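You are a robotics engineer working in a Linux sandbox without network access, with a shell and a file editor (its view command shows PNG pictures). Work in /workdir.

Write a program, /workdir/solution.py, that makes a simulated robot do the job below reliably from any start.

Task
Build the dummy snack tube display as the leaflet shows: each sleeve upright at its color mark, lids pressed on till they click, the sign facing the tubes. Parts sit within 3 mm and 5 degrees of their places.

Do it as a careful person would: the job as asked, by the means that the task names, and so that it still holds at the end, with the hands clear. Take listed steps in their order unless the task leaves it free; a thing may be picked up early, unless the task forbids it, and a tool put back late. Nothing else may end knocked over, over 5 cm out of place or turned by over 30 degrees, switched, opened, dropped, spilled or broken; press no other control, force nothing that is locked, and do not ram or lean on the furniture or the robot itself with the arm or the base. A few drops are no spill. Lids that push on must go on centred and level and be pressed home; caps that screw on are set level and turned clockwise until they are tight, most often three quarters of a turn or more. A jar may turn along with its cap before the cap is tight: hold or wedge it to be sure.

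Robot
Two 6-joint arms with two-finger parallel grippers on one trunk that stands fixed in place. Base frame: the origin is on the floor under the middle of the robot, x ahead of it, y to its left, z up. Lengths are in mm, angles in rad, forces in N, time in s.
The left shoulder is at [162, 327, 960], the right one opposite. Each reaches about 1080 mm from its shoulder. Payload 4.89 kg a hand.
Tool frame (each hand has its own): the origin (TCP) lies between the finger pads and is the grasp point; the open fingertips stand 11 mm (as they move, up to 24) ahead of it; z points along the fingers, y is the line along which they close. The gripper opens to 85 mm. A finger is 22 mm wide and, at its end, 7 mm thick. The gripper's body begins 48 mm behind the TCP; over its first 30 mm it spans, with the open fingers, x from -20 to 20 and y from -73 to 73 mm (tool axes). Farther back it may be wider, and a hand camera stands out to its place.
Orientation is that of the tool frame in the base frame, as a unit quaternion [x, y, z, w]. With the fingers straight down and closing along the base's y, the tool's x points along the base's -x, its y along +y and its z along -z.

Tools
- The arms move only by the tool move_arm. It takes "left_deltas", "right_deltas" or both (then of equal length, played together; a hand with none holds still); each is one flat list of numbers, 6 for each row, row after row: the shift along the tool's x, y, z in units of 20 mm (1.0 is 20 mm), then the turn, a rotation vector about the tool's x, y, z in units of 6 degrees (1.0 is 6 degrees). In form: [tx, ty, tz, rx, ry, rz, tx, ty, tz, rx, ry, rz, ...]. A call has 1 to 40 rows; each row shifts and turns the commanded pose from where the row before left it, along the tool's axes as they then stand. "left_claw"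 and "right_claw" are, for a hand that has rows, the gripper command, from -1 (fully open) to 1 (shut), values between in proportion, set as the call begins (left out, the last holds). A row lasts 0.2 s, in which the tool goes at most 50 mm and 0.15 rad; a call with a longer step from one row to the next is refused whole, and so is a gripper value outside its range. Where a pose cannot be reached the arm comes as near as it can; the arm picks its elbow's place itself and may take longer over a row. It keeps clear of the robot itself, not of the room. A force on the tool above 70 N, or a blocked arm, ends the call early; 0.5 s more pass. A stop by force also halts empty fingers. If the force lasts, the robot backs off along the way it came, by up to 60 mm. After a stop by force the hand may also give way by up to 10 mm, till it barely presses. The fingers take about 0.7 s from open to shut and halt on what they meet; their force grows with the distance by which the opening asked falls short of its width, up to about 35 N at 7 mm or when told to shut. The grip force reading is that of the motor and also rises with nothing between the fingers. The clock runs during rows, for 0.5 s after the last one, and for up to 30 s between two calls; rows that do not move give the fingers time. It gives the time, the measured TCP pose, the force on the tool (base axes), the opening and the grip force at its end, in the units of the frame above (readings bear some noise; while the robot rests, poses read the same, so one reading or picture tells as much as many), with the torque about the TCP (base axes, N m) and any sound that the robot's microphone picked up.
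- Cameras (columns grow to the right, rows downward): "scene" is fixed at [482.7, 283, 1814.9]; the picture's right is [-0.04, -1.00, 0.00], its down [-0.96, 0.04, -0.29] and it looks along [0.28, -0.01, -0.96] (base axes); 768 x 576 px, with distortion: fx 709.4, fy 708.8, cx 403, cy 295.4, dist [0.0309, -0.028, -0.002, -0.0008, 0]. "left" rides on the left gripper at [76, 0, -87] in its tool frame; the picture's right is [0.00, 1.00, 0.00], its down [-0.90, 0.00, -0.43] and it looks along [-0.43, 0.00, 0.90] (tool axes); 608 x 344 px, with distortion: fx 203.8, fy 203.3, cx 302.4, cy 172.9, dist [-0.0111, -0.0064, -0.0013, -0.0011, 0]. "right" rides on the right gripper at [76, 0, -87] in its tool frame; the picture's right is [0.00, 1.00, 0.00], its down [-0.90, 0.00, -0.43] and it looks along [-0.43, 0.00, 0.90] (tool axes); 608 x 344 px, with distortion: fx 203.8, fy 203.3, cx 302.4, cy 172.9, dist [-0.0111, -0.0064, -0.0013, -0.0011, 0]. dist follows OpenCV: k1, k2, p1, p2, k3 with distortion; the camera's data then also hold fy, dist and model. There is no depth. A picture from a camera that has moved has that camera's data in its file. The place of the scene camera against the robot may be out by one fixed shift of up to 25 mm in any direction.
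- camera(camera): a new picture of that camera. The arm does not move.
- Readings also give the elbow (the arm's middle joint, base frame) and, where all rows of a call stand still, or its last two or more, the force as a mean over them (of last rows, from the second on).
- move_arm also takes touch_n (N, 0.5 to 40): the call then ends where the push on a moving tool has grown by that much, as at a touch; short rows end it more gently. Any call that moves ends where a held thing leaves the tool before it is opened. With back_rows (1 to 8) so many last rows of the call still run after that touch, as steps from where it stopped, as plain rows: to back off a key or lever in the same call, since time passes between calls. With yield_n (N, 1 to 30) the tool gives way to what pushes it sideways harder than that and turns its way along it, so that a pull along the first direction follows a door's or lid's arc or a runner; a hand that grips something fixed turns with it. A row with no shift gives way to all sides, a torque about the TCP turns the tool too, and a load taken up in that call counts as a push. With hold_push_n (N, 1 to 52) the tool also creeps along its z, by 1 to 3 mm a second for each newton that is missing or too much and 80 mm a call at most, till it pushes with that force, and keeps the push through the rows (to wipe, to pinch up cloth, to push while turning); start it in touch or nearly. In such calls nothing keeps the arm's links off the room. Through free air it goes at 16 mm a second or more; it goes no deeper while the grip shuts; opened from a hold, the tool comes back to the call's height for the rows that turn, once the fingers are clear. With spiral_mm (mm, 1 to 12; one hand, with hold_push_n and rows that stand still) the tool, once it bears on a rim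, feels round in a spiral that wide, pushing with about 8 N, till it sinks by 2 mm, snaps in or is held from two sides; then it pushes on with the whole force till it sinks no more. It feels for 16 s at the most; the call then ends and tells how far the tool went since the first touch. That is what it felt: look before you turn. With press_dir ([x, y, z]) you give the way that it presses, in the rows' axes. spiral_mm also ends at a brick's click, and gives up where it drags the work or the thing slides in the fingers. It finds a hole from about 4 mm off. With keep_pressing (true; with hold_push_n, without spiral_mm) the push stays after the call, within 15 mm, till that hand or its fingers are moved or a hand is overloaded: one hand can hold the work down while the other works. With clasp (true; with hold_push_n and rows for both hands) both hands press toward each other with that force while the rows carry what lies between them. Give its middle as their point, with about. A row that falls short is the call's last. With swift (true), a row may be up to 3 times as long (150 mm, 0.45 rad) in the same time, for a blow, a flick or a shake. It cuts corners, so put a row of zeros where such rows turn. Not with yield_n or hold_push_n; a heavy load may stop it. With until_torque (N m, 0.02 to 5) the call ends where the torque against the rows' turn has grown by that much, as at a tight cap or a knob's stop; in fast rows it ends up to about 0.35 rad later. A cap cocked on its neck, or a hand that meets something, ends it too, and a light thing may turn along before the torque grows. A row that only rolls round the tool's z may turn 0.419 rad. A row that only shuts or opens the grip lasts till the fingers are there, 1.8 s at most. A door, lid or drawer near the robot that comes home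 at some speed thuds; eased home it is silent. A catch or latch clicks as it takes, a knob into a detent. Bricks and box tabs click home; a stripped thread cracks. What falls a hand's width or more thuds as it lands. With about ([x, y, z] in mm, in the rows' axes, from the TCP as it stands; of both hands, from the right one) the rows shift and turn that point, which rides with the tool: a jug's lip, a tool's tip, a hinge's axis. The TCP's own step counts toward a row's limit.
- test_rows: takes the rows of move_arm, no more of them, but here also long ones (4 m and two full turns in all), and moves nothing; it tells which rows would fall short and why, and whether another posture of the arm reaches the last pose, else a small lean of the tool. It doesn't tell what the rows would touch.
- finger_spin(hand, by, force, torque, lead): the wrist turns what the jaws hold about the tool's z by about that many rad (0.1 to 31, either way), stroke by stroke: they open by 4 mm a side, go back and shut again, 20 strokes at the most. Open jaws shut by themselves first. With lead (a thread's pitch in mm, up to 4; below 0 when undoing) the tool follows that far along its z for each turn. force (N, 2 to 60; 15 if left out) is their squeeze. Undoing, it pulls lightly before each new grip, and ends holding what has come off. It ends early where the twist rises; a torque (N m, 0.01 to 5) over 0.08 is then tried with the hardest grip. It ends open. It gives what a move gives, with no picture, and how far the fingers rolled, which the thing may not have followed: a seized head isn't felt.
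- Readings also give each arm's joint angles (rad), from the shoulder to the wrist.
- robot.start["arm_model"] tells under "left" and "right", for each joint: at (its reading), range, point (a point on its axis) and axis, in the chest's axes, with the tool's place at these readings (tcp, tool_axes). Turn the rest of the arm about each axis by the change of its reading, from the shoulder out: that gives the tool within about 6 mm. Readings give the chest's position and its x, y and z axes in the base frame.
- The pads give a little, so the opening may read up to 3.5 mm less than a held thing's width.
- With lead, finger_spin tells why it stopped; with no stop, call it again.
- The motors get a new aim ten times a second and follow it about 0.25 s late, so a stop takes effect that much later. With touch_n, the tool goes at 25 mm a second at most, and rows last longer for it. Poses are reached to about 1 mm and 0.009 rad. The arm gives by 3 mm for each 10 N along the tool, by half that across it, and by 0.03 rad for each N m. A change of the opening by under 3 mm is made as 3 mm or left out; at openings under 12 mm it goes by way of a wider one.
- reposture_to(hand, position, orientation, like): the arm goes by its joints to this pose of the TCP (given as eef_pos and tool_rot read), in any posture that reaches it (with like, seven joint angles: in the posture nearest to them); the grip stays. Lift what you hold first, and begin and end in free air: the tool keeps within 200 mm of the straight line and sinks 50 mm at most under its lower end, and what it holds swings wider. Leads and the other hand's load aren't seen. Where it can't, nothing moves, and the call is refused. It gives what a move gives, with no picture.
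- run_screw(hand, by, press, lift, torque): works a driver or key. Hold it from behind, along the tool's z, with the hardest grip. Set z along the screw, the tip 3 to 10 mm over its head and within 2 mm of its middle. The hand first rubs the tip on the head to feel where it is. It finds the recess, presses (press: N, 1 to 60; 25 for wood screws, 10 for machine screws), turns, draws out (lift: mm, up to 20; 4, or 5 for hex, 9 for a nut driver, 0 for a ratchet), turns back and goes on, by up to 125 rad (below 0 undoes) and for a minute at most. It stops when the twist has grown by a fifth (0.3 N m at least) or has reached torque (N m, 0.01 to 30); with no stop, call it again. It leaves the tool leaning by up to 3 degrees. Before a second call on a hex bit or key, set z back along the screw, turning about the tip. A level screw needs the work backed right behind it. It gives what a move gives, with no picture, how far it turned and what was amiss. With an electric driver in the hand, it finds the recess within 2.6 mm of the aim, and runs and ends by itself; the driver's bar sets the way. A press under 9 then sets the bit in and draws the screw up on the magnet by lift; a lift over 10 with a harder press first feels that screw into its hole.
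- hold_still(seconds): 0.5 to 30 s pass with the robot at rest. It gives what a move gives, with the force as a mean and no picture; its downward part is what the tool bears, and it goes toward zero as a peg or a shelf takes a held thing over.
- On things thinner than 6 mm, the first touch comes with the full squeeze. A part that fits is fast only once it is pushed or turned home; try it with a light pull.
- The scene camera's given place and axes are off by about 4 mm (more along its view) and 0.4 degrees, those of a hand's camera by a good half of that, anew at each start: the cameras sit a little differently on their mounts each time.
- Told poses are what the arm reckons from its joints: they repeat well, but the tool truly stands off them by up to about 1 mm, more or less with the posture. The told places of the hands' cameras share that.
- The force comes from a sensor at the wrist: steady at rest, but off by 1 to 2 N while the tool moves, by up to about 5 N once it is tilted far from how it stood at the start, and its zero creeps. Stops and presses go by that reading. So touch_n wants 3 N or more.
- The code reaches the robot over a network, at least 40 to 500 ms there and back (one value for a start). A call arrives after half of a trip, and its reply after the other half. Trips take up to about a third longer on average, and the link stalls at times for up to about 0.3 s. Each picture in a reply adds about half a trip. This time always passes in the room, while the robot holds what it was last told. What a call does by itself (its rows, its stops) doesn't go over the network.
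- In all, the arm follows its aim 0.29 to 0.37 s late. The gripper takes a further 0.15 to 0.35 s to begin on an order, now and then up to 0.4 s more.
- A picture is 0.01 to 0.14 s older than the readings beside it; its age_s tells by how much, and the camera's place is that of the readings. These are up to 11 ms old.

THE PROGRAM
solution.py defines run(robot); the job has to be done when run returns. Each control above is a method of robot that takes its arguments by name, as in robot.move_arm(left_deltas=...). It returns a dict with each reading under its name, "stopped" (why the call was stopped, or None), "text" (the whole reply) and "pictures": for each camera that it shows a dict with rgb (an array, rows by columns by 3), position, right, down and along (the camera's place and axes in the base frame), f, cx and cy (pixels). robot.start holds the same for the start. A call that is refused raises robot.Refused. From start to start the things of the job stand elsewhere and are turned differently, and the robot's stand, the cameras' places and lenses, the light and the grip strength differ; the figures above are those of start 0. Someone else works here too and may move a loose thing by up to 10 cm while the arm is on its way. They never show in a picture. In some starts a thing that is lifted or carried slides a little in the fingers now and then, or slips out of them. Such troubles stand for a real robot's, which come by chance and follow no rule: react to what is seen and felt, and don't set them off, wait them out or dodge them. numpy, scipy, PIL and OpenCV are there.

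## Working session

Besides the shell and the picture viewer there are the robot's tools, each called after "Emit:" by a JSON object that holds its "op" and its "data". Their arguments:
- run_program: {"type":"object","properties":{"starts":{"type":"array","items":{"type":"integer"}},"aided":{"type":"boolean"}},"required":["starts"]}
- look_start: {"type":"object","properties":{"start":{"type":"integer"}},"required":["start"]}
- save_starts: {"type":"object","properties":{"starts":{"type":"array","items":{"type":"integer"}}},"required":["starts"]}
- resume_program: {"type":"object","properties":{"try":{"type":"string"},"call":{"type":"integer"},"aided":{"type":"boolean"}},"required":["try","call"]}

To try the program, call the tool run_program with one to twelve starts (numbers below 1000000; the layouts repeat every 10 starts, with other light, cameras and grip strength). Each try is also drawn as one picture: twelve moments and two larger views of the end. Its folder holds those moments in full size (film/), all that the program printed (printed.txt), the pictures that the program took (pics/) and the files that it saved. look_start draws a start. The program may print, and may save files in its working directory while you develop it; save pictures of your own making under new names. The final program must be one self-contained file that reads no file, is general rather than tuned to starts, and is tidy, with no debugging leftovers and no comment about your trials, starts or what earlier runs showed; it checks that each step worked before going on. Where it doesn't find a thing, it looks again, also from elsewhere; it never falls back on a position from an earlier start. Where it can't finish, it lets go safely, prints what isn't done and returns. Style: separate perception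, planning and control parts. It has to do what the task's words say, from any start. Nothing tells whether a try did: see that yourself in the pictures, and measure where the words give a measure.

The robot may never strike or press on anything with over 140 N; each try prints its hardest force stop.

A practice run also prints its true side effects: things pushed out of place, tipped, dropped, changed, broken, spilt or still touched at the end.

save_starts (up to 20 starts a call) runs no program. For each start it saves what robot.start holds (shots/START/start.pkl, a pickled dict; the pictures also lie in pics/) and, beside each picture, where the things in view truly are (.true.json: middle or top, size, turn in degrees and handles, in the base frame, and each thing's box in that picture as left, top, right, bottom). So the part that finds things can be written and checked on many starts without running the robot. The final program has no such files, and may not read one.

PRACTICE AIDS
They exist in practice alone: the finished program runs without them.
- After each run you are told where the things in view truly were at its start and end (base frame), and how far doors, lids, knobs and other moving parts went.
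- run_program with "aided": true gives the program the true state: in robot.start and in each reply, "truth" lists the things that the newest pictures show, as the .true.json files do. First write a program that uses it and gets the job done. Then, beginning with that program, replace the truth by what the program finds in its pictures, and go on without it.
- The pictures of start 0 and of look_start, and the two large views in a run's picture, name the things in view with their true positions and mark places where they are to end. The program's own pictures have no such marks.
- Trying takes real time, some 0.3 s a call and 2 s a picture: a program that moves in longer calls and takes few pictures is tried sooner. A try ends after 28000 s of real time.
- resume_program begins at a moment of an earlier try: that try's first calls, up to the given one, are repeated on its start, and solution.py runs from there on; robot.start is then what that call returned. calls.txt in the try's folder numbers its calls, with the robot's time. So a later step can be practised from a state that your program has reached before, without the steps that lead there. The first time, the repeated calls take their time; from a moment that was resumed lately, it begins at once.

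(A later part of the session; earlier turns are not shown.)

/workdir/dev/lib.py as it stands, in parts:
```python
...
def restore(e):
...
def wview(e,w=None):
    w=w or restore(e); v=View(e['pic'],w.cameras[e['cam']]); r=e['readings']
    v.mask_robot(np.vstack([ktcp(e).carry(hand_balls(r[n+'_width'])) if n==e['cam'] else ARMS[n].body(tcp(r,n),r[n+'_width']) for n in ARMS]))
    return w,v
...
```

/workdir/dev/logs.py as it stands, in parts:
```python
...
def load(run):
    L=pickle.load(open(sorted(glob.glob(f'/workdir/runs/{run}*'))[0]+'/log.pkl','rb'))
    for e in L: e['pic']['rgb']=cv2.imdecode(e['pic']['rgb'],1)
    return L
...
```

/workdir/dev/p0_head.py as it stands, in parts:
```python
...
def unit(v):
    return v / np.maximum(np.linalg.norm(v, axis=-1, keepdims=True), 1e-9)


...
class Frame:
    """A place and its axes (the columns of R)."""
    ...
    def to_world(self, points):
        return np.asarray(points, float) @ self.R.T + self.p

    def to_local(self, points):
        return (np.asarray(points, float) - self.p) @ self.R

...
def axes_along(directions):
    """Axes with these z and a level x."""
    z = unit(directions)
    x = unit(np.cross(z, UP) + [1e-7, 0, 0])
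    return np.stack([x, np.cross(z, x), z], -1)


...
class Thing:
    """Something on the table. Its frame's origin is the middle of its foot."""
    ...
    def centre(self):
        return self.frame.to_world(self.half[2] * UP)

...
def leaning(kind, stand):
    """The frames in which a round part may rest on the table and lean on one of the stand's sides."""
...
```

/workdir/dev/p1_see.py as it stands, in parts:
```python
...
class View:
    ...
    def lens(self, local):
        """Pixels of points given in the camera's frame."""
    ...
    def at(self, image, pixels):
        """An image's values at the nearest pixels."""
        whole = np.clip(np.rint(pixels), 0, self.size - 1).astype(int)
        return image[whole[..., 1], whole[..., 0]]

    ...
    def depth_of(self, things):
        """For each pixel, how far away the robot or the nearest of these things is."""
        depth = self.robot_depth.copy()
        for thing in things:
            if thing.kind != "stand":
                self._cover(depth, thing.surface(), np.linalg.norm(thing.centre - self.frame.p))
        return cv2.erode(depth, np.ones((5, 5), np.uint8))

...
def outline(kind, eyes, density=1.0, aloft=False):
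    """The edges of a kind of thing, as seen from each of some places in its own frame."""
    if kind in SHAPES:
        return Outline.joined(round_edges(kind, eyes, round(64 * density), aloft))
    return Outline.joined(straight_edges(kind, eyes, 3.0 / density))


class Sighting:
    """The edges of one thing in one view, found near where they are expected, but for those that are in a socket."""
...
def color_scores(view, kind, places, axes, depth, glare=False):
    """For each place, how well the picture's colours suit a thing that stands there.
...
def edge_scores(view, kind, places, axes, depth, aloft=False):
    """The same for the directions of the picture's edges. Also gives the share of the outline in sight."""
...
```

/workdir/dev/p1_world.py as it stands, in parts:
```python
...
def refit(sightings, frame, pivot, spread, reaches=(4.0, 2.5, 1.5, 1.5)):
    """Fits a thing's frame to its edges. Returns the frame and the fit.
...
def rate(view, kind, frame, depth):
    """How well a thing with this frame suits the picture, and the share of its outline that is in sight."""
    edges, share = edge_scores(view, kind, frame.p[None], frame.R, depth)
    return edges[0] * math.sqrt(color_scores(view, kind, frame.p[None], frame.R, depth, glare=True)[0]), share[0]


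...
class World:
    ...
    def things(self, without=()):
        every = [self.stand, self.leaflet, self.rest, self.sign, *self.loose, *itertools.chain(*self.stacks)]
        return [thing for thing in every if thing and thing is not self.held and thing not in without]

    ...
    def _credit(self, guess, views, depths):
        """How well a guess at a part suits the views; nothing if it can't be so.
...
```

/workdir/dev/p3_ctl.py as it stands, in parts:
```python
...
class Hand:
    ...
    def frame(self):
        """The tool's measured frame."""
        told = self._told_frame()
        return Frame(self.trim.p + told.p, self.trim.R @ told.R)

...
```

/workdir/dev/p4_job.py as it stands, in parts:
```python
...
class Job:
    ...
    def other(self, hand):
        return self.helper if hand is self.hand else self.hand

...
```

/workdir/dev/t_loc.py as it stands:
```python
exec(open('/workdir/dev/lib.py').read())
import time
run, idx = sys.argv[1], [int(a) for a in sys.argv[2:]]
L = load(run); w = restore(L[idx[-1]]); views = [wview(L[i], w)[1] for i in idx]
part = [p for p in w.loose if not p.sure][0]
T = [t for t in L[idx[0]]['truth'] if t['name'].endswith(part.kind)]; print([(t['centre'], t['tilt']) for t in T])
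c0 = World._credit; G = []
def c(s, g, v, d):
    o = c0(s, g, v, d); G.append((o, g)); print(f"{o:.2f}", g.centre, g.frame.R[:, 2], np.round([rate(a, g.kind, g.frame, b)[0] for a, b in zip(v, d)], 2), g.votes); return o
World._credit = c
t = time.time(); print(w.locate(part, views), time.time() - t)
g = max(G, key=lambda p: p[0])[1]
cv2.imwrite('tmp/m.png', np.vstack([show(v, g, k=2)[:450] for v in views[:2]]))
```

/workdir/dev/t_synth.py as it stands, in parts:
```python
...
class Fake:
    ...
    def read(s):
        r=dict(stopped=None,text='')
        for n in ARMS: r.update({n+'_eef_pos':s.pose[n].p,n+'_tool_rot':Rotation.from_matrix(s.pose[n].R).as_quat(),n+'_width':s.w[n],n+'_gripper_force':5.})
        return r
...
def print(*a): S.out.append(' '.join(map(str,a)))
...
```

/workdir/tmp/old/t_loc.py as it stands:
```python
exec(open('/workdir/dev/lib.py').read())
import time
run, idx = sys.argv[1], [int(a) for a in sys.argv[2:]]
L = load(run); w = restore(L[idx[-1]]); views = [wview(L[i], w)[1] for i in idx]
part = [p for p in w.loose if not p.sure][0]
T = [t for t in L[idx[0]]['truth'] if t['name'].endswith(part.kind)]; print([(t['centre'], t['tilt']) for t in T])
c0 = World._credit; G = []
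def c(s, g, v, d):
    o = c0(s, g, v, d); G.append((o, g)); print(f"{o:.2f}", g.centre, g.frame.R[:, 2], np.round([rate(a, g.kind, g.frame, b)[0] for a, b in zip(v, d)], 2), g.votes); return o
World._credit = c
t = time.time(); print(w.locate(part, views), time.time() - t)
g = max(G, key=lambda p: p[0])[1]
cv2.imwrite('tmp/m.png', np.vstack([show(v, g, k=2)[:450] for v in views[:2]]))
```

View /workdir/tmp/m.png

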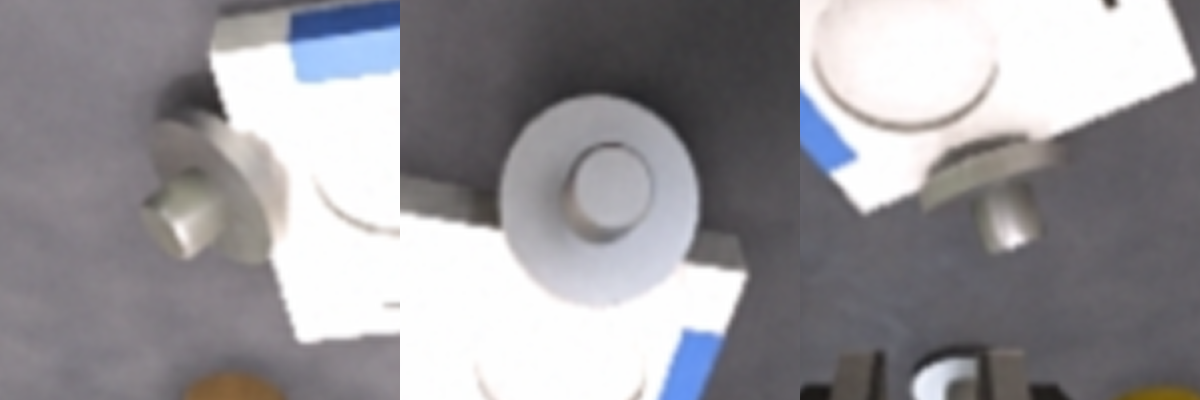

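```bash
cd /workdir/dev; cat > /tmp/t1.py <<'E'
exec(open('/workdir/dev/lib.py').read())
L=load('059_start283'); idx=[32,33,34]; w=restore(L[34]); views=[wview(L[i],w)[1] for i in idx]
part=[p for p in w.loose if not p.sure][0]; kind='weight'
stacked = [other for other in itertools.chain(*w.stacks) if other.kind != kind]
depths = [view.depth_of(w.things([part, *stacked])) for view in views]
F=[f for f in leaning(kind,w.stand) if math.dist(f.p[:2],part.centre[:2])<150]; print(len(F))
C=np.array([Thing(kind,f).centre for f in F]); A=np.array([f.R[:,2] for f in F])
axes=axes_along(A); places=C-14.5*axes[...,2]
col=[color_scores(v,kind,places,axes,d) for v,d in zip(views,depths)]; ed=[edge_scores(v,kind,places,axes,d)[0] for v,d in zip(views,depths)]
sc=sum(col)*(0.25+sum(ed)/3)
for i in np.argsort(-sc)[:8]: print(i,C[i],A[i],round(sc[i],2),np.round([c[i] for c in col],2),np.round([e[i] for e in ed],2))
print('near truth')
d=np.linalg.norm(C-[835,292.3,769.7],axis=1)+30*np.linalg.norm(A-[0,-.63,.78],axis=1)
for i in np.argsort(d)[:4]:
    print(i,C[i],A[i],round(sc[i],2),np.round([c[i] for c in col],2),np.round([e[i] for e in ed],2))
    g=Thing(kind,F[i],1.0); g.frame=refit([Sighting(v,kind,d_) for v,d_ in zip(views,depths)],F[i],Frame(g.centre,F[i].R),[3,3,3,.1,.1,0,.3],(3.,2.,1.5,1.5))[0]
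    print('   ->',g.centre,g.frame.R[:,2],w._credit(g,views,depths),[np.round(rate(v,kind,g.frame,d_),2) for v,d_ in zip(views,depths)])
E
python3 /tmp/t1.py; python3 t_loc.py 059_start283 146 147 148; sed -n 330,490p p1_see.py
```

```text
3018
80 [833.47 295.32 758.03] [ 0.    0.26 -0.97] 1.47 [0.83 1.   0.67] [0.23 0.49 0.3 ]
79 [838.47 295.24 758.03] [ 0.    0.26 -0.97] 1.47 [0.83 1.   0.83] [0.17 0.43 0.3 ]
2198 [833.48 296.32 771.01] [-0.01 -0.97  0.26] 1.44 [0.83 1.   0.67] [0.41 0.35 0.22]
1826 [833.39 290.32 768.54] [-0.01 -0.57  0.82] 1.43 [0.83 1.   0.5 ] [0.25 0.54 0.3 ]
2012 [833.48 296.32 771.61] [-0.01 -0.82  0.57] 1.35 [0.67 1.   0.67] [0.24 0.42 0.33]
631 [923.41 357.99 767.64] [-1.    0.01 -0.09] 1.35 [1. 1. 1.] [0.05 0.26 0.29]
630 [923.48 362.99 767.64] [-1.    0.01 -0.09] 1.33 [1. 1. 1.] [0.05 0.25 0.28]
629 [923.55 367.99 767.64] [-1.    0.01 -0.09] 1.33 [1. 1. 1.] [0.05 0.25 0.27]
near truth
1826 [833.39 290.32 768.54] [-0.01 -0.57  0.82] 1.43 [0.83 1.   0.5 ] [0.25 0.54 0.3 ]
   -> [835.13 292.46 769.16] [-0.01 -0.63  0.78] 0.3180157119629825 [array([0.28, 1.  ]), array([0.83, 1.  ]), array([0.17, 1.  ])]
1825 [838.39 290.24 768.54] [-0.01 -0.57  0.82] 1.18 [0.67 1.   0.5 ] [0.23 0.38 0.27]
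   -> [835.14 292.46 769.16] [-0.01 -0.63  0.78] 0.318043988332576 [array([0.28, 1.  ]), array([0.83, 1.  ]), array([0.17, 1.  ])]
1919 [833.47 295.32 770.52] [-0.01 -0.71  0.71] 1.12 [0.67 1.   0.33] [0.19 0.48 0.26]
   -> [835.13 292.5  769.14] [-0.01 -0.63  0.78] 0.3165595645567677 [array([0.28, 1.  ]), array([0.83, 1.  ]), array([0.17, 1.  ])]
1918 [838.47 295.24 770.52] [-0.01 -0.71  0.71] 1.2 [0.67 1.   0.67] [0.26 0.3  0.23]
   -> [835.14 292.5  769.14] [-0.01 -0.63  0.78] 0.31655957360211917 [array([0.28, 1.  ]), array([0.83, 1.  ]), array([0.17, 1.  ])]
[([837.0, 446.0, 772.0], 0), ([756.0, 173.0, 754.0], 0), ([835.0, 294.0, 768.0], 39)]
0.00 [835.07 356.67 769.07] [-0.02 -0.04  1.  ] [0.52 0.49 0.42] [0. 0. 0.]
0.50 [834.03 357.3  770.21] [-0.07 -0.01  1.  ] [0.55 0.49 0.42] [0. 0. 0.]
0.21 [873.35 475.94 791.65] [-0.82  0.   -0.57] [0.57 0.06 0.32] [0. 0. 0.]
0.00 [838.44 436.83 768.46] [-0.05 -0.04 -1.  ] [0.22 0.75 0.25] [0. 0. 0.]
0.00 [834.97 357.18 768.71] [-0.02 -0.01  1.  ] [0.52 0.51 0.43] [0. 0. 0.]
0.00 [898.44 398.35 754.63] [ 1.   -0.02 -0.07] [0.25 0.8  0.8 ] [0. 0. 0.]
0.00 [835.44 357.59 750.39] [ 0.06  0.02 -1.  ] [0.82 0.64 0.43] [0. 0. 0.]
True 20.931409120559692
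        edges = outline(self.kind, pose.inverse().p[None], aloft=self.aloft)
        local = pose.to_world(edges.points[0])
        sunk = self.socket is not None and self.socket.distance(self.view.frame.to_world(local)) < 1
        edges = edges.first(edges.in_sight[0] & self.view.unhidden(local, self.depth) & np.logical_not(sunk))
        self.points = edges.points
        pixels = self.view.lens(pose.to_world(edges.points))
        normals = unit(self.view.lens(pose.to_world(edges.points + 0.2 * edges.tangents)) - pixels)[:, ::-1] * [1, -1]
        out = self.view.lens(pose.to_world(edges.points + 0.2 * edges.outward)) - pixels
        self.normals = normals * np.where((normals * out).sum(1) < 0, -1, 1)[:, None]
        offsets = strengths = brighter = np.zeros(0)
        if len(pixels):
            offsets, strengths, brighter = self.view.find_edges(pixels, self.normals, edges.tints, reach)
        self.glow = np.tanh(brighter / 30)
        self.found = pixels + offsets[:, None] * self.normals
        self.trust = strengths ** 2 / (strengths ** 2 + 12.0 ** 2)

    def errors(self, pose, glow=0.0):
        """In pixels along the normals. Bright things look wider by the glow."""
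        return ((self.view.lens(pose.to_world(self.points)) - self.found) * self.normals).sum(1) + glow * self.glow


@dataclass
class Fit:
    values: np.ndarray
    match: float            # the share of the edges in sight that were found where they belong
    count: int


def adjust(sightings, model, spread, reaches):
    """Fits values, each near zero within its spread, so that the edges meet those in the pictures.

    For the values, the model gives each sighting's (pose, glow).
    """
    spread = np.array(spread, float)
    values = np.zeros(len(spread))

    def errors(at):
        return np.concatenate([s.errors(*placed) for s, placed in zip(sightings, model(at))])

    for reach in reaches:
        for sighting, (pose, _) in zip(sightings, model(values)):
            sighting.search(pose, reach)
        trust, error = np.concatenate([s.trust for s in sightings]), errors(values)
        slopes = np.stack([(errors(values + 0.01 * step) - error) * 100 for step in np.diag(spread)], 1)
        move = np.zeros(len(spread))
        for scale in np.array([0.6, 0.4, 0.3, 0.3]) * reach:
            weights = 1.5 * trust / (1 + ((error + slopes @ move) / scale) ** 2) ** 2
            information = slopes.T @ (weights[:, None] * slopes) + np.eye(len(spread))
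            move = -np.linalg.solve(information, slopes.T @ (weights * error) + values / spread)
        values = values + move * spread
    match = (trust * (np.abs(errors(values)) < 0.8)).sum() / max(len(trust), 1)
    return Fit(values, match, len(trust))


@dataclass
class Probe:
    """Points of a thing, in its own frame, that show a colour, if they are seen from their side."""
    points: np.ndarray
    color: str
    facing: tuple = (0, 0, 0)
    least_cosine: float = -1.0


def probes(kind):
    if kind == "stand":
        around = np.r_[grid((-152, 152), (-40, 0, 40), [12]), grid((-110, -40, 40, 110), (-77, 77), [12])]
        return [Probe(grid((-128, -44, 44, 128), (-38, 0, 32), [STAND_HEIGHT]), "white"), Probe(around, "table")]
    if kind == "leaflet":
        row = np.linspace(-198, 198, 9)
        return [Probe(np.r_[grid(row, [0], [12]), grid((-200, 200), [0], (60, 110, 160, 210))], "white"),
                Probe(np.r_[grid(row, [-10], [-12]), grid((-224, 224), [0], (10, 40))], "table")]
    if kind == "rest":
        around = np.r_[grid((-74, 74), (-20, 20), [12]), grid((-45, 0, 45), (-44, 44), [12])]
        halves = [Probe(grid((-52, -18, 18, 52), [18 * side], [REST_HEIGHT]), "wood", (0, side, 0), -0.03)
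                  for side in (-1, 1)]
        return halves + [Probe(around, "no wood"),
                         Probe(grid((-88, 0, 88), [0], (35, 100, 170)), "print", (0, -1, 0), 0.15),
                         Probe(grid((-88, 0, 88), [0], (35, 100, 170)), "grey", (0, 1, 0), 0.15)]
    radius, top = SHAPES[kind].radius, SHAPES[kind].height
    ring = 0.7 * radius * np.array([heading(angle) for angle in np.arange(6) * np.pi / 3])
    if kind == "weight":
        return [Probe(ring + DISC_HEIGHT * UP, "pale")]
    color = {"core": "lit wood", "sleeve": "tube", "lid": "yellow"}[kind]
    return [Probe(np.r_[ring + (top - 3) * UP, ring + 0.4 * top * UP], color)]


def color_scores(view, kind, places, axes, depth, glare=False):
    """For each place, how well the picture's colours suit a thing that stands there.

    The axes hold for all places, or there are some for each. With glare, washed-out pixels suit too.
    """
    scores = np.ones(len(places))
    for probe in probes(kind):
        local = view.frame.to_local(places[:, None] + probe.points @ np.swapaxes(axes, -1, -2))
        seen, pixels = view.unhidden(local, depth), view.lens(local)
        suits = view.at(view.colors[probe.color], pixels) | (glare and view.at(view.colors["glare"], pixels))
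        share = (suits & seen).sum(1) / np.maximum(seen.sum(1), 0.6 * len(probe.points))
        facing = (unit(view.frame.p - places) * (axes @ probe.facing)).sum(-1) > probe.least_cosine
        scores *= np.where(facing, share, 1.0)
    return scores


def edge_scores(view, kind, places, axes, depth, aloft=False):
    """The same for the directions of the picture's edges. Also gives the share of the outline in sight."""
    scores, shares = [], []
    for some in np.array_split(np.arange(len(places)), len(places) // 1500 + 1):
        own = axes if axes.ndim == 2 else axes[some]
        edges = outline(kind, ((view.frame.p - places[some])[:, None] @ own)[:, 0], 0.4, aloft)
        to_camera = np.swapaxes(own, -1, -2) @ view.frame.R
        local = view.frame.to_local(places[some])[:, None] + edges.points @ to_camera
        pixels = view.lens(local)
        x, y = np.moveaxis(unit(view.lens(local + 0.3 * edges.tangents @ to_camera) - pixels), -1, 0)
        seen = edges.in_sight & view.unhidden(local, depth)
        grain = view.at(view.grain, pixels)
        agreement = ((y * y - x * x) * grain[..., 0] - 2 * x * y * grain[..., 1]) * seen
        count = np.maximum(edges.in_sight.sum(1), 1)
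        scores.append(agreement.sum(1) / np.maximum(seen.sum(1), 0.6 * count))
        shares.append(seen.sum(1) / count)
    return np.concatenate(scores), np.concatenate(shares)


def find(view, kind, ground, depth, tilt=0.0, count=4):
    """The likeliest frames of a kind of thing that rests on some of the ground's points, with their scores."""
    is_round = kind in SHAPES
    step = {"leaflet": 0.04, "stand": 0.07, "rest": 0.1}.get(kind, 0.17)
    yaws = [0.0] if is_round and abs(math.sin(tilt)) < 0.1 else np.arange(0, 2 * np.pi, step)
    pixels = view.pixels(ground + Thing(kind, resting(kind, np.zeros(3), 0.0, tilt)).centre)
    nearby = cv2.blur(view.colors[probes(kind)[0].color].astype(np.float32), (21, 21))
    ground = ground[view.inside(pixels, -20) & (view.at(nearby, pixels) > 0.1)]
    tries = []
    for yaw in yaws:
        origin = resting(kind, np.zeros(3), yaw, tilt)
        colors = color_scores(view, kind, ground + origin.p, origin.R, depth)
        likely = colors > 0.35
        edges = edge_scores(view, kind, ground[likely] + origin.p, origin.R, depth)[0]
        tries.append(np.c_[colors[likely] * (0.2 + edges), ground[likely], np.full(len(edges), yaw)])
    tries = np.vstack(tries)
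    found = []
    while len(tries) and len(found) < count:
        best = tries[tries[:, 0].argmax()]
        tries = tries[np.linalg.norm(tries[:, 1:3] - best[1:3], axis=1) > (30 if is_round else 70)]
        found.append(climb(view, kind, best[1:4], best[4], tilt, depth, len(yaws) > 1 and step))
    return sorted(found, key=lambda pair: -pair[0])


def climb(view, kind, place, yaw, tilt, depth, yaw_step):
    """Betters a rough place and yaw on ever finer grids. Returns (score, frame)."""
    turns = (0, np.pi) if kind in ("stand", "rest") else (0,)
    for size in (4.0, 2.0, 1.0) if kind not in SHAPES else (1.5, 0.7):
        places, tries = place + grid(*[np.arange(-3, 4) * size] * 2, [0]), []
        for angle in yaw + np.add.outer(turns, np.arange(-3, 4) * yaw_step * size / 8 if yaw_step else [0]).ravel():
            origin = resting(kind, np.zeros(3), angle, tilt)
            scores = (edge_scores(view, kind, places + origin.p, origin.R, depth)[0]
                      * np.sqrt(color_scores(view, kind, places + origin.p, origin.R, depth)))
            tries.append((scores.max(), scores.argmax(), angle))
        score, index, yaw = max(tries)
        place = places[index]
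    return score, resting(kind, place, yaw, tilt)


def swarm(views, depths, kind, centres, directions):
```

```bash
cd /workdir/dev; cat >> /tmp/t1.py <<'E'
ims=[]
for v,d_ in zip(views,depths):
    f=g.frame
    edges = outline(kind, ((v.frame.p - f.p[None])[:, None] @ f.R)[:, 0], 0.4, False)
    local=v.frame.to_local(f.to_world(edges.points[0])); px=v.lens(local)
    x,y=np.moveaxis(unit(v.lens(v.frame.to_local(f.to_world(edges.points[0]+0.3*edges.tangents[0])))-px),-1,0)
    gr=v.at(v.grain,px); ag=(y*y-x*x)*gr[...,0]-2*x*y*gr[...,1]
    im=cv2.resize(np.clip(v.rgb[:,:,::-1],0,255).astype(np.uint8),None,fx=6,fy=6,interpolation=cv2.INTER_CUBIC)
    for p,a,s in zip(px,ag,edges.in_sight[0]):
        if s: cv2.circle(im,tuple(np.rint((p+.5)*6-.5).astype(int)),2,(0,int(255*max(a,0)),int(255*(1-max(a,0)))) if a>-.2 else (255,0,0),-1)
    s=Sighting(v,kind,d_); fit=refit([s],f,f,[.01,.01,.01,0,0,0,.3],(1.5,))[1]
    print(edge_scores(v,kind,f.p[None],f.R,d_),color_scores(v,kind,f.p[None],f.R,d_,glare=True),fit.match)
    c=v.lens(v.frame.to_local(np.array([835.,294,768]))[None])[0]*6
    x,y=int(c[0]),int(c[1]); ims.append(cv2.copyMakeBorder(im,250,250,250,250,0)[y+50:y+450,x+50:x+450])
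cv2.imwrite('/workdir/tmp/m.png',np.hstack(ims))
E
python3 /tmp/t1.py | tail -3; sed -n 1,135p p1_see.py
```

```text
(array([0.34]), array([1.])) [0.67] 0.6384536395611469
(array([0.83]), array([1.])) [1.] 0.9255574626840506
(array([0.29]), array([1.])) [0.33] 0.40450878105011595

# ======================================================================================
# Perception
# ======================================================================================

ANY_TINT = (0.0, 0.0, 0.0)
BRIGHT = (0.58, 0.58, 0.58)
DARK = (-0.58, -0.58, -0.58)
YELLOW = (0.55, 0.55, -0.63)
WARM = (0.71, 0.0, -0.71)
PINK = (0.71, -0.71, 0.0)
HUES = {"yellow": (42, 72, 0.18), "wood": (16, 54, 0.24), "green": (85, 170, 0.3), "pink": (300, 358, 0.3),
        "blue": (198, 245, 0.35)}     # from, to (degrees) and the least saturation
SLIVER = 0.015      # the angle under which a face's two edges run together


def camera_frame(picture):
    axes = np.array([picture["right"], picture["down"], picture["along"]], float).T
    return Frame(np.array(picture["position"], float), Rotation.from_matrix(axes).as_matrix())


@dataclass
class Calibration:
    """A camera's true frame in the told one, and by how much what it shows may still be out."""
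    slack: float
    correction: Frame = ORIGIN


class View:
    """One picture with its camera."""

    def __init__(self, picture, calibration):
        self.told, self.calibration = camera_frame(picture), calibration
        self.frame = self.told @ calibration.correction
        self.focal = np.array([picture["f"], picture.get("fy", picture["f"])], float)
        self.middle = np.array([picture["cx"], picture["cy"]], float)
        self.dist = np.array(picture.get("dist", np.zeros(5)), float)
        self.rgb = cv2.GaussianBlur(np.asarray(picture["rgb"], np.float32), (0, 0), 0.6)
        self.size = np.array(self.rgb.shape[1::-1])
        self.robot_depth = np.full(self.rgb.shape[:2], np.inf, np.float32)

    @cached_property
    def colors(self):
        """For each name of a colour, the pixels that have it."""
        hue, saturation, value = cv2.split(cv2.cvtColor(self.rgb / 255, cv2.COLOR_RGB2HSV))
        grey = saturation < 0.3
        dull = value[grey & (value > 0.1) & (value < 0.62) & np.isinf(self.robot_depth)]
        table = np.median(dull) if dull.size else 0.4
        found = {name: (hue > low) & (hue < high) & (saturation > least) & (value > 0.12)
                 for name, (low, high, least) in HUES.items()}
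        glaring = value > 0.92
        found["wood"] &= (hue < 42) | (glaring & (saturation < 0.5))
        found["yellow"] &= (saturation > 0.5) | (value > 0.75)
        wood, white = found["wood"], grey & (value > 1.5 * table)
        red = self.rgb[..., 0] > 1.19 * self.rgb[..., 1]
        bore = (wood & (value < 1.6 * table)) | (value < 0.5 * table)
        found.update({"grey": grey, "pale": grey & (value > 1.05 * table), "white": white, "table": grey & ~white,
                      "lit wood": wood & (value > table), "no wood": ~wood, "glare": grey & (value > 0.97),
                      "tube": np.logical_or.reduce([found[name] for name in COLORS] + [bore]),
                      "red": red, "print": red | found["yellow"] | wood})
        return found

    @cached_property
    def grain(self):
        """How clearly the picture changes along one direction, as the cosine and sine of twice its angle."""
        dx, dy = (cv2.Sobel(self.rgb, cv2.CV_32F, *order) / 8 for order in ((1, 0), (0, 1)))
        xx, yy, xy = (cv2.GaussianBlur(product.sum(-1), (0, 0), 0.8) for product in (dx * dx, dy * dy, dx * dy))
        return np.stack([xx - yy, 2 * xy], -1) / (xx + yy + 10.0 ** 2)[..., None]

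    def lens(self, local):
        """Pixels of points given in the camera's frame."""
        flat = local[..., :2] / np.maximum(local[..., 2:], 5.0)
        x, y = flat[..., 0], flat[..., 1]
        k1, k2, p1, p2, k3 = self.dist
        r2 = np.minimum(x * x + y * y, 4.0)
        gain = 1 + r2 * (k1 + r2 * (k2 + r2 * k3))
        near = r2 < 4.0
        bent = np.stack([x * gain + near * (2 * p1 * x * y + p2 * (r2 + 2 * x * x)),
                         y * gain + near * (p1 * (r2 + 2 * y * y) + 2 * p2 * x * y)], -1)
        return bent * self.focal + self.middle

    def pixels(self, points):
        return self.lens(self.frame.to_local(points))

    def error(self, places):
        """How well this picture tells the place of what stands there."""
        rays = self.frame.p - places
        return self.calibration.slack + 0.7 * (rays ** 2).sum(-1) / (self.focal[0] * np.maximum(rays[..., 2], 10))

    def inside(self, pixels, margin=2):
        return ((pixels >= margin) & (pixels <= self.size - 1 - margin)).all(-1)

    def at(self, image, pixels):
        """An image's values at the nearest pixels."""
        whole = np.clip(np.rint(pixels), 0, self.size - 1).astype(int)
        return image[whole[..., 1], whole[..., 0]]

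    def _cover(self, depth, points, distance):
        local = self.frame.to_local(points)
        local = local[local[:, 2] > 10]
        if len(local) >= 3:
            hull = cv2.convexHull(np.rint(np.clip(self.lens(local), -4000, 4000)).astype(np.int32))
            x, y, w, h = cv2.boundingRect(hull)
            window = depth[max(y, 0):max(y + h, 0), max(x, 0):max(x + w, 0)]
            if window.size:
                mask = np.zeros(window.shape, np.uint8)
                cv2.fillConvexPoly(mask, hull - (max(x, 0), max(y, 0)), 1)
                window[(mask > 0) & (window > distance)] = distance

    def mask_robot(self, balls):
        """Marks what the robot hides, given as balls (x, y, z, radius)."""
        angles = np.arange(10) * np.pi / 5
        for *centre, radius in balls:
            ray = centre - self.frame.p
            if np.linalg.norm(ray) > radius + 10:
                side = unit(np.cross(ray, self.frame.R[:, 0]))
                ring = np.outer(np.cos(angles), side) + np.outer(np.sin(angles), unit(np.cross(ray, side)))
                self._cover(self.robot_depth, centre + 1.08 * radius * ring, np.linalg.norm(ray) - radius - 80)

    def depth_of(self, things):
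        """For each pixel, how far away the robot or the nearest of these things is."""
        depth = self.robot_depth.copy()
        for thing in things:
            if thing.kind != "stand":
                self._cover(depth, thing.surface(), np.linalg.norm(thing.centre - self.frame.p))
        return cv2.erode(depth, np.ones((5, 5), np.uint8))

    def unhidden(self, local, depth):
        pixels = self.lens(local)
        return (self.inside(pixels) & (local[..., 2] > 20)
                & (np.linalg.norm(local, axis=-1) < self.at(depth, pixels)))

    def find_edges(self, pixels, normals, tints, reach):
        """Looks along each normal for an edge whose inner side has more of the tint.
```

View /workdir/tmp/m.png

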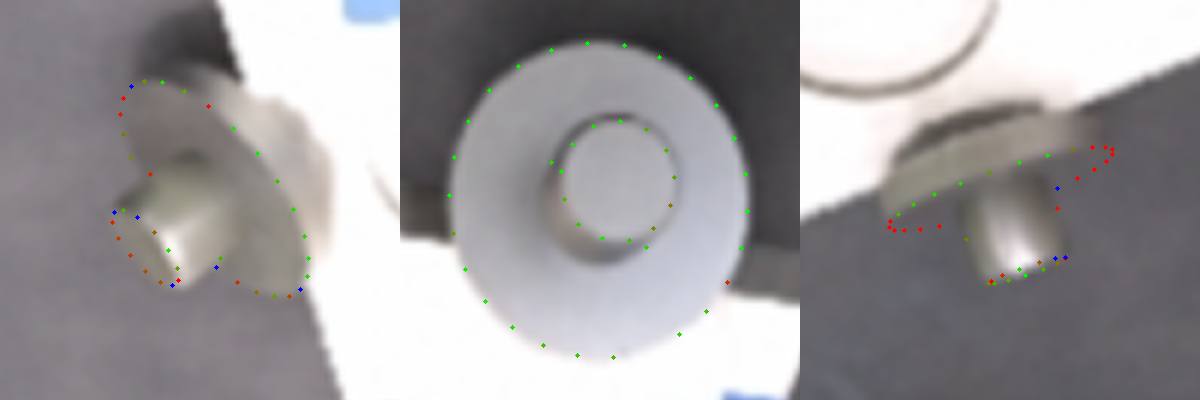

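```bash
cd /workdir/dev; sed -n 150,330p p1_see.py; grep -c weight /workdir/tmp/locs_new.txt; grep weight /workdir/tmp/locs_new.txt | cut -c1-120
```

```text
        places = steps[2:-2]
        merit = np.where((here >= before) & (here > after) & (here > 4),
                         np.sqrt(np.abs(here)) * np.exp(-(places / reach) ** 2), 0)
        rows, best = np.arange(len(pixels)), merit.argmax(1)
        a, b, c = before[rows, best], here[rows, best], after[rows, best]
        offsets = places[best] + 0.25 * np.clip((c - a) / np.maximum(2 * b - a - c, 1e-6), -1, 1)
        return offsets, np.where(merit[rows, best] > 0, b, 0.0), fall[rows, best + 1].mean(-1)


@dataclass
class Outline:
    """Points on a thing's edges in its own frame, each with the edge's direction, the way out
    of the thing, the tint of its inner side and whether it is in sight."""
    points: np.ndarray
    tangents: np.ndarray
    outward: np.ndarray
    tints: np.ndarray
    in_sight: np.ndarray

    @staticmethod
    def joined(pieces):
        """Each piece is a tuple of the five fields, broadcast to (eyes, points)."""
        columns = [[np.broadcast_to(value, piece[4].shape + (3,)) for value in piece[:4]] + [piece[4]]
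                   for piece in pieces]
        return Outline(*(np.concatenate(column, axis=1) for column in zip(*columns)))

    def first(self, keep):
        """The kept points of the first eye."""
        return Outline(*(value[0][keep] for value in vars(self).values()))


def ring_edge(eyes, count, radius, z, upper, lower, tint, crease=None, below=None):
    """A round edge between two faces, whose normals rise by the given degrees.

    The tint holds where the edge is a contour. Where both faces are in sight, the edge is left
    out unless its upper side's tint is given as the crease, and the face below is no mere sliver.
    """
    angles = (np.arange(count) + 0.5) * 2 * np.pi / count
    radial = np.stack([np.cos(angles), np.sin(angles), 0 * angles], 1)
    points = radius * radial + z * UP
    rays = eyes[:, None] - points

    def normal(degrees):
        return math.cos(math.radians(degrees)) * radial + math.sin(math.radians(degrees)) * UP

    over, under = (rays * normal(upper)).sum(-1), (rays * normal(lower)).sum(-1)
    both, in_sight = (over > 0) & (under > 0), (over > 0) != (under > 0)
    if crease:
        in_sight |= both & (under * (below or 1e3) > SLIVER * (rays ** 2).sum(-1))
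    middle = (upper + lower) / 2
    return (points, np.cross(UP, radial), np.where(both[..., None], normal(middle - 90), normal(middle)),
            np.where(both[..., None], crease or tint, tint), in_sight)


def side_edges(eyes, count, radius, low, high, tint):
    """The two lines along which a cylinder's side turns away from the eye."""
    distance = np.hypot(eyes[:, 0], eyes[:, 1])
    spread = np.arccos(np.clip(radius / np.maximum(distance, 1e-6), 0, 1))
    angles = np.arctan2(eyes[:, 1], eyes[:, 0])[:, None] + spread[:, None] * np.repeat([-1, 1], count)
    radial = np.stack([np.cos(angles), np.sin(angles), 0 * angles], -1)
    heights = np.tile(low + (high - low) * (np.arange(count) + 0.5) / count, 2)
    in_sight = np.broadcast_to((distance > 1.3 * radius)[:, None], angles.shape)
    return radius * radial + heights[:, None] * UP, UP, radial, tint, in_sight


def line_edge(eyes, spacing, a, b, outward, tint, face=UP, unless=None):
    """A straight edge of a face. It is left out where the face across it (unless) shows as a sliver."""
    a, b, face = np.array(a, float), np.array(b, float), np.array(face, float)
    count = max(1, round((np.linalg.norm(b - a) - 4) / spacing))
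    points = (a + b) / 2 + np.outer((np.arange(count) + 0.5) / count - 0.5, b - a - 4 * unit(b - a))
    rays = eyes[:, None] - points
    in_sight = unit(rays) @ face > 0.08
    if unless:
        width = (rays @ np.array(outward, float)) * unless / (rays ** 2).sum(-1)
        in_sight &= (width < 0) | (width > SLIVER)
    return points, unit(b - a), np.array(outward, float), tint, in_sight


def rectangle_edges(eyes, spacing, middle, half, z, tint, sides=(0, 1, 2, 3), unless=None):
    corners = [(middle[0] + sx * half[0], middle[1] + sy * half[1], z)
               for sx, sy in ((-1, -1), (1, -1), (1, 1), (-1, 1), (-1, -1))]
    outward = [(0, -1, 0), (1, 0, 0), (0, 1, 0), (-1, 0, 0)]
    return [line_edge(eyes, spacing, corners[i], corners[i + 1], outward[i], tint, unless=unless) for i in sides]


def face_edges(eyes, spacing, kind, side, tint, stripe=0.0):
    """The edges of a card's front (side -1) or back below a stripe along its top, the bottom one first."""
    width, thickness, height = np.array(BOXES[kind]) - stripe * UP
    corners = [(x * width / 2, side * thickness / 2, z * height)
               for x, z in ((-1, 0), (1, 0), (1, 1), (-1, 1), (-1, 0))]
    outward = [(0, 0, -1), (1, 0, 0), (0, 0, 1), (-1, 0, 0)]
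    return [line_edge(eyes, spacing, a, b, out, tint, (0, side, 0)) for a, b, out in zip(corners, corners[1:], outward)]


def unless_behind(eyes, piece, radius, low, high):
    """An edge without those points that a cylinder about the axis hides."""
    points = piece[0]
    rays = eyes[:, None] - points
    shares = [np.maximum((z - points[..., 2]) / (rays[..., 2] + 1e-6), 0) for z in (low, high)]
    enters, leaves = np.minimum(*shares), np.maximum(*shares)
    nearest = np.clip(-(points * rays)[..., :2].sum(-1) / ((rays[..., :2] ** 2).sum(-1) + 1e-6), enters, leaves)
    passes = np.linalg.norm((points + nearest[..., None] * rays)[..., :2], axis=-1) < radius
    return piece[:4] + (piece[4] & ~(passes & (leaves > 0)),)


def round_edges(kind, eyes, n, aloft):
    """The sides of weights and lids mirror what is below, so other edges show when they are aloft."""
    radius, top = SHAPES[kind].radius, SHAPES[kind].height
    if kind == "weight":
        knob = [ring_edge(eyes, n if aloft else n // 2, KNOB_TOP_RADIUS, top, 90, 40, ANY_TINT, ANY_TINT),
                side_edges(eyes, n // 16, KNOB_RADIUS, DISC_HEIGHT, top - 3, ANY_TINT)]
        rim = ring_edge(eyes, n, radius, DISC_HEIGHT, 90, 0, ANY_TINT, ANY_TINT)
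        pieces = [unless_behind(eyes, piece, radius, 0.0, DISC_HEIGHT) for piece in knob]
        pieces += [unless_behind(eyes, rim, KNOB_RADIUS, DISC_HEIGHT, top),
                   ring_edge(eyes, n, radius, 0.0, -18 if aloft else -90, -90, ANY_TINT, ANY_TINT)]
    elif kind == "core":
        pieces = [ring_edge(eyes, n, CORE_TOP_RADIUS, top, 90, 30, WARM, ANY_TINT),
                  ring_edge(eyes, n, radius, top - CORE_TAPER, 30, 0, WARM, BRIGHT, top),
                  ring_edge(eyes, n, radius, 0.0, 0, -90, WARM),
                  ring_edge(eyes, n // 2, CORE_BORE, 0.0, -90, -90, BRIGHT, BRIGHT),
                  side_edges(eyes, n // 4, radius, 0.0, top - CORE_TAPER, WARM)]
    elif kind == "sleeve":
        pieces = [ring_edge(eyes, n, radius, top, 90, 0, ANY_TINT, ANY_TINT),
                  ring_edge(eyes, n, SLEEVE_BORE, top, 90, 90, DARK, DARK),
                  ring_edge(eyes, n, radius - 0.8, SLEEVE_BAND, 0, 0, DARK, DARK, top),
                  side_edges(eyes, n // 4, radius, SLEEVE_BAND, top, ANY_TINT)]
    else:
        pieces = [ring_edge(eyes, n, radius, top, 90, 0, YELLOW, *((ANY_TINT,) if aloft else (BRIGHT, top))),
                  ring_edge(eyes, n, radius, 0.0, -12 if aloft else 0, -90, YELLOW),
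                  side_edges(eyes, n // 16, radius, 0.0, top, YELLOW)]
    return pieces


def sign_edges(eyes, spacing):
    """Seen edge-on, the sign shows its top and an end as strips that may be darker than what is behind."""
    edge_on, half = np.abs(unit(eyes)[:, 1:2]) < 0.04, BOXES["sign"][1] / 2
    tint = np.where(edge_on[..., None], ANY_TINT, BRIGHT)
    pieces = face_edges(eyes, spacing, "sign", -1, PINK, SIGN_STRIPE) + face_edges(eyes, spacing, "sign", 1, ANY_TINT)
    pieces += rectangle_edges(eyes, spacing, (0, 0), (SIGN_HALF, half), SIGN_HEIGHT, tint, (0, 2))
    for x, y in itertools.product((-1, 1), (-1, 1)):
        foot = np.array([x * SIGN_HALF, y * half, 0])
        end = line_edge(eyes, 2 * spacing, foot, foot + SIGN_HEIGHT * UP, (0, y, 0), ANY_TINT, (x, 0, 0))
        pieces.append(end[:4] + (end[4] & edge_on,))
    return pieces


def straight_edges(kind, eyes, spacing):
    if kind == "stand":
        pieces = rectangle_edges(eyes, spacing, (0, 0), STAND_HALF, STAND_HEIGHT, BRIGHT, unless=STAND_HEIGHT)
        pieces += rectangle_edges(eyes, spacing, (0, SLOT_Y), SLOT_HALF, STAND_HEIGHT, DARK)
        for x in POCKET_X:
            pieces += rectangle_edges(eyes, spacing, (x, MARK_Y), MARK_HALF, STAND_HEIGHT, DARK, (1, 2, 3))
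    elif kind == "leaflet":
        pieces = face_edges(eyes, 3 * spacing, kind, -1, BRIGHT)
    elif kind == "sign":
        pieces = sign_edges(eyes, spacing)
    else:       # the rest, with the sign in it
        pieces = rectangle_edges(eyes, spacing, (0, 0), REST_HALF, REST_HEIGHT, WARM)
        pieces = [piece[:4] + (piece[4] & (piece[0][:, 1] * eyes[:, 1:2] > -3000),) for piece in pieces]
        for side in (-1, 1):
            pieces += [(piece[0] + REST_FLOOR * UP,) + piece[1:4] + (piece[4] | (np.abs(unit(eyes)[:, 1:2]) < 0.1),)
                       for piece in face_edges(eyes, 2 * spacing, "sign", side, ANY_TINT)[1:]]
    return pieces


def outline(kind, eyes, density=1.0, aloft=False):
    """The edges of a kind of thing, as seen from each of some places in its own frame."""
    if kind in SHAPES:
        return Outline.joined(round_edges(kind, eyes, round(64 * density), aloft))
    return Outline.joined(straight_edges(kind, eyes, 3.0 / density))


class Sighting:
    """The edges of one thing in one view, found near where they are expected, but for those that are in a socket."""

    def __init__(self, view, kind, depth, socket=None, aloft=False):
        self.view, self.kind, self.depth, self.socket, self.aloft = view, kind, depth, socket, aloft

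    def search(self, pose, reach):
        """The pose is the thing's frame in the camera's."""
        edges = outline(self.kind, pose.inverse().p[None], aloft=self.aloft)
73
1 018_start25 weight ok 0.87 0.88/1.0 0.85/1.0 0.87/1.0 err[-0.6 -1.2  1.2] t0/0  17s
2 018_start25 weight ok 0.87 0.90/1.0 0.85/1.0 0.86/1.0 err[-1.  -1.4  1.2] t0/0  18s
3 021_start30 weight ok 0.88 0.88/1.0 0.89/1.0 0.87/1.0 err[ 0.7 -0.4  0.6] t0/0  19s
6 021_start31 weight ok 0.60 0.61/1.0 0.66/1.0 0.45/1.0 err[-0.5  0.1  1.2] t0/0 stacked 19s
7 021_start31 weight ok 0.60 0.61/1.0 0.69/1.0 0.38/1.0 err[-0.2  0.   1.2] t0/0 stacked 17s
8 021_start31 weight ok 0.58 0.55/1.0 0.67/1.0 0.44/1.0 err[-0.1 -0.   1.2] t0/0 stacked 20s
9 021_start31 weight ok 0.60 0.59/1.0 0.66/1.0 0.48/1.0 err[-0.3  0.3  1.2] t0/0 stacked 24s
10 021_start31 weight ok 0.58 0.54/1.0 0.68/1.0 0.44/1.0 err[-0.  -0.   1.2] t0/0 stacked 20s
11 021_start31 weight ok 0.61 0.63/1.0 0.69/1.0 0.41/1.0 err[-0.3  0.4  1.2] t0/0 stacked 24s
12 021_start31 weight ok 0.64 0.61/1.0 0.68/1.0 0.61/1.0 err[-0.2  0.   1.2] t0/0 stacked 20s
13 021_start31 weight ok 0.55 0.37/1.0 0.71/1.0 0.49/1.0 err[-0.3  0.5  1.2] t0/0 stacked 21s
14 021_start32 weight ok 0.86 0.83/1.0 0.87/1.0 0.87/1.0 err[-0.6  0.3  0.7] t0/0  14s
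15 021_start33 weight ok 0.50 0.25/1.0 0.65/1.0 0.46/1.0 err[ 1.3 -0.9  0.8] t0/0 stacked 19s
16 021_start33 weight ok 0.49 0.25/1.0 0.65/1.0 0.45/1.0 err[ 1.1 -0.9  0.8] t0/0 stacked 20s
17 021_start33 weight ok 0.42 0.14/1.0 0.62/1.0 0.37/1.0 err[ 1.2 -0.8  0.8] t0/0 stacked 16s
18 021_start33 weight ok 0.49 0.29/1.0 0.67/1.0 0.43/1.0 err[ 1.3 -0.7  0.8] t0/0 stacked 16s
19 021_start33 weight ok 0.51 0.24/1.0 0.72/1.0 0.43/1.0 err[ 0.9 -0.6  0.8] t0/0 stacked 16s
20 021_start33 weight ok 0.54 0.37/1.0 0.62/1.0 0.55/1.0 err[ 1.1 -0.7  0.8] t0/0 stacked 19s
21 021_start33 weight ok 0.55 0.31/1.0 0.64/1.0 0.59/1.0 err[ 0.8 -0.5  0.8] t0/0 stacked 19s
22 021_start33 weight ok 0.84 0.81/1.0 0.84/1.0 0.86/1.0 err[ 0.2 -0.   0.9] t0/0  14s
23 021_start33 weight ok 0.56 0.50/1.0 0.64/1.0 0.52/1.0 err[ 1.2 -0.7  0.9] t0/0 stacked 16s
24 021_start33 weight ok 0.55 0.48/1.0 0.64/1.0 0.51/1.0 err[ 1.3 -0.5  0.9] t0/0 stacked 13s
25 021_start33 weight ok 0.53 0.29/1.0 0.66/1.0 0.53/1.0 err[ 1.9 -0.6  0.9] t0/0 stacked 19s
26 021_start33 weight ok 0.54 0.45/1.0 0.63/1.0 0.50/1.0 err[ 1.3 -0.7  0.9] t0/0 stacked 15s
27 021_start33 weight ok 0.51 0.49/1.0 0.61/1.0 0.37/1.0 err[ 1.  -0.8  0.9] t0/0 stacked 17s
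28 021_start33 weight ok 0.55 0.30/1.0 0.65/1.0 0.56/1.0 err[ 1.1 -0.7  0.9] t0/0 stacked 21s
29 021_start33 weight ok 0.59 0.51/1.0 0.63/1.0 0.58/1.0 err[ 1.  -0.6  0.9] t0/0 stacked 19s
30 021_start33 weight ok 0.46 0.21/1.0 0.56/1.0 0.49/1.0 err[ 1.8 -0.6  0.9] t0/0 stacked 18s
31 021_start34 weight ok 0.88 0.89/1.0 0.85/1.0 0.88/1.0 err[-0.5  0.8  1.9] t0/0  14s
32 021_start35 weight ok 0.50 0.27/1.0 0.74/1.0 0.38/1.0 err[-0.3 -0.2  0.5] t0/0 stacked 18s
33 021_start35 weight ok 0.47 0.25/1.0 0.66/1.0 0.40/1.0 err[-0.1 -1.   0.5] t0/0 stacked 18s
34 021_start35 weight ok 0.50 0.32/1.0 0.75/1.0 0.35/1.0 err[-0.2 -0.8  0.5] t0/0 stacked 15s
35 021_start35 weight ok 0.49 0.11/1.0 0.76/1.0 0.40/1.0 err[-0.4 -0.4  0.5] t0/0 stacked 13s
36 021_start35 weight ok 0.88 0.83/1.0 0.90/1.0 0.88/1.0 err[-0.7  0.4  0.4] t0/0  16s
37 021_start36 weight ok 0.86 0.89/1.0 0.79/1.0 0.87/1.0 err[-0.9 -0.2  0. ] t0/0  13s
40 021_start39 weight ok 0.83 0.83/1.0 0.80/1.0 0.84/1.0 err[-0.7 -0.4  0.5] t0/0  10s
57 026_start49 weight ok 0.88 0.89/1.0 0.89/1.0 0.86/1.0 err[0.1 0.1 0.6] t0/0  9s
58 026_start49 weight ok 0.90 0.89/1.0 0.90/1.0 0.90/1.0 err[ 0.6 -0.4  0.6] t0/0  8s
59 026_start49 weight ok 0.90 0.90/1.0 0.88/1.0 0.90/1.0 err[ 0.9 -0.1  0.6] t0/0  11s
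60 026_start49 weight ok 0.87 0.87/1.0 0.87/1.0 0.87/1.0 err[1.1 0.3 0.6] t0/0  10s
61 026_start49 weight ok 0.89 0.90/1.0 0.90/1.0 0.86/1.0 err[0.6 0.2 0.6] t0/0  10s
62 026_start49 weight ok 0.89 0.90/1.0 0.89/1.0 0.87/1.0 err[ 0.1 -0.2  0.6] t0/0  8s
63 026_start49 weight ok 0.88 0.88/1.0 0.88/1.0 0.89/1.0 err[ 0.6 -0.2  0.6] t0/0  10s
64 026_start49 weight ok 0.90 0.89/1.0 0.90/1.0 0.92/1.0 err[-0.  -0.6  0.6] t0/0  8s
65 032_start46 weight ok 0.87 0.86/1.0 0.89/1.0 0.86/1.0 err[-0.  -0.9 -0.1] t0/0  16s
66 032_start46 weight ok 0.87 0.85/1.0 0.87/1.0 0.87/1.0 err[ 0.3 -0.  -0.1] t0/0  15s
76 032_start49 weight ok 0.89 0.89/1.0 0.91/1.0 0.86/1.0 err[0.9 0.3 1. ] t0/0  11s
77 036_start50 weight ok 0.58 0.43/1.0 0.61/1.0 0.65/1.0 err[-0.3 -0.6 -0.4] t38/37  17s
78 036_start50 weight ok 0.64 0.58/1.0 0.67/1.0 0.64/1.0 err[-0.3 -0.4  0.1] t37/37  17s
79 036_start50 weight ok 0.50 0.41/1.0 0.42/1.0 0.62/1.0 err[-0.1 -0.9 -0.6] t38/37  14s
80 036_start50 weight gone 0.18 0.03/1.0 0.62/1.0 0.68/1.0 err[ -92.2 -174.4   10.4] t180/37  18s
81 036_start50 weight gone 0.24 0.09/1.0 0.58/1.0 0.54/1.0 err[ -86.9 -197.1   16. ] t132/37  16s
82 036_start50 weight gone 0.27 0.69/1.0 0.12/1.0 0.31/1.0 err[ -97.4 -199.2   15.4] t127/37  16s
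83 036_start50 weight gone 0.28 0.23/1.0 0.13/1.0 0.59/1.0 err[ -69.8 -153.4   15.2] t146/37  21s
84 036_start50 weight ok 0.54 0.42/1.0 0.54/1.0 0.61/1.0 err[-0.3 -0.6 -0.4] t38/37  16s
98 036_start52 weight ok 0.88 0.88/1.0 0.90/1.0 0.85/1.0 err[ 0.5 -0.4  0.3] t0/0  20s
104 036_start53 weight ok 0.87 0.78/1.0 0.89/1.0 0.89/1.0 err[ 0.1  0.5 -0.1] t0/0  14s
108 036_start55 weight ok 0.86 0.88/1.0 0.86/1.0 0.84/1.0 err[-1.3 -1.1  0.8] t0/0  17s
109 036_start55 weight ok 0.85 0.87/1.0 0.85/1.0 0.82/1.0 err[-1.7 -0.8  0.8] t0/0  15s
110 036_start55 weight ok 0.84 0.87/1.0 0.86/1.0 0.73/1.0 err[-2.  -0.4  0.8] t0/0  18s
116 036_start56 weight ok 0.89 0.89/1.0 0.90/1.0 0.87/1.0 err[ 1.9 -0.4  0.2] t0/0  20s
117 036_start56 weight ok 0.86 0.84/1.0 0.87/1.0 0.86/1.0 err[ 1.3 -0.6  0.2] t0/0  15s
121 037_start46 weight ok 0.55 0.40/1.0 0.74/1.0 0.44/1.0 err[ 0.2 -0.9 -0.1] t0/0 stacked 21s
134 037_start50 weight ok 0.61 0.47/1.0 0.63/1.0 0.66/1.0 err[ 0.3 -0.8 -0.5] t37/37  18s
135 037_start50 weight ok 0.86 0.87/1.0 0.80/1.0 0.87/1.0 err[-0.8  0.1  0.3] t0/0  18s
136 037_start50 weight ok 0.53 0.54/1.0 0.48/1.0 0.55/1.0 err[-0.7 -0.6  0.3] t0/0  16s
137 037_start50 weight ok 0.85 0.88/1.0 0.81/1.0 0.84/1.0 err[ 0.  -0.7  0.3] t0/0  20s
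146 037_start54 weight ok 0.84 0.89/1.0 0.76/1.0 0.82/1.0 err[-0.5 -0.3  0.2] t0/0  17s
147 037_start54 weight ok 0.62 0.58/1.0 0.58/1.0 0.68/1.0 err[-0.5 -0.2  0.2] t0/0  23s
148 037_start54 weight ok 0.59 0.45/1.0 0.57/1.0 0.67/1.0 err[-0.  -1.   0.2] t0/0  20s
149 037_start54 weight ok 0.87 0.86/1.0 0.80/1.0 0.91/1.0 err[-1.1 -0.8  0.2] t0/0  15s
152 037_start57 weight ok 0.81 0.83/1.0 0.83/1.0 0.70/1.0 err[-0.5 -0.8  1.3] t0/0  10s
166 037_start59 weight ok 0.87 0.90/1.0 0.84/1.0 0.84/1.0 err[-0.3  1.1  0.3] t0/0  16s
```

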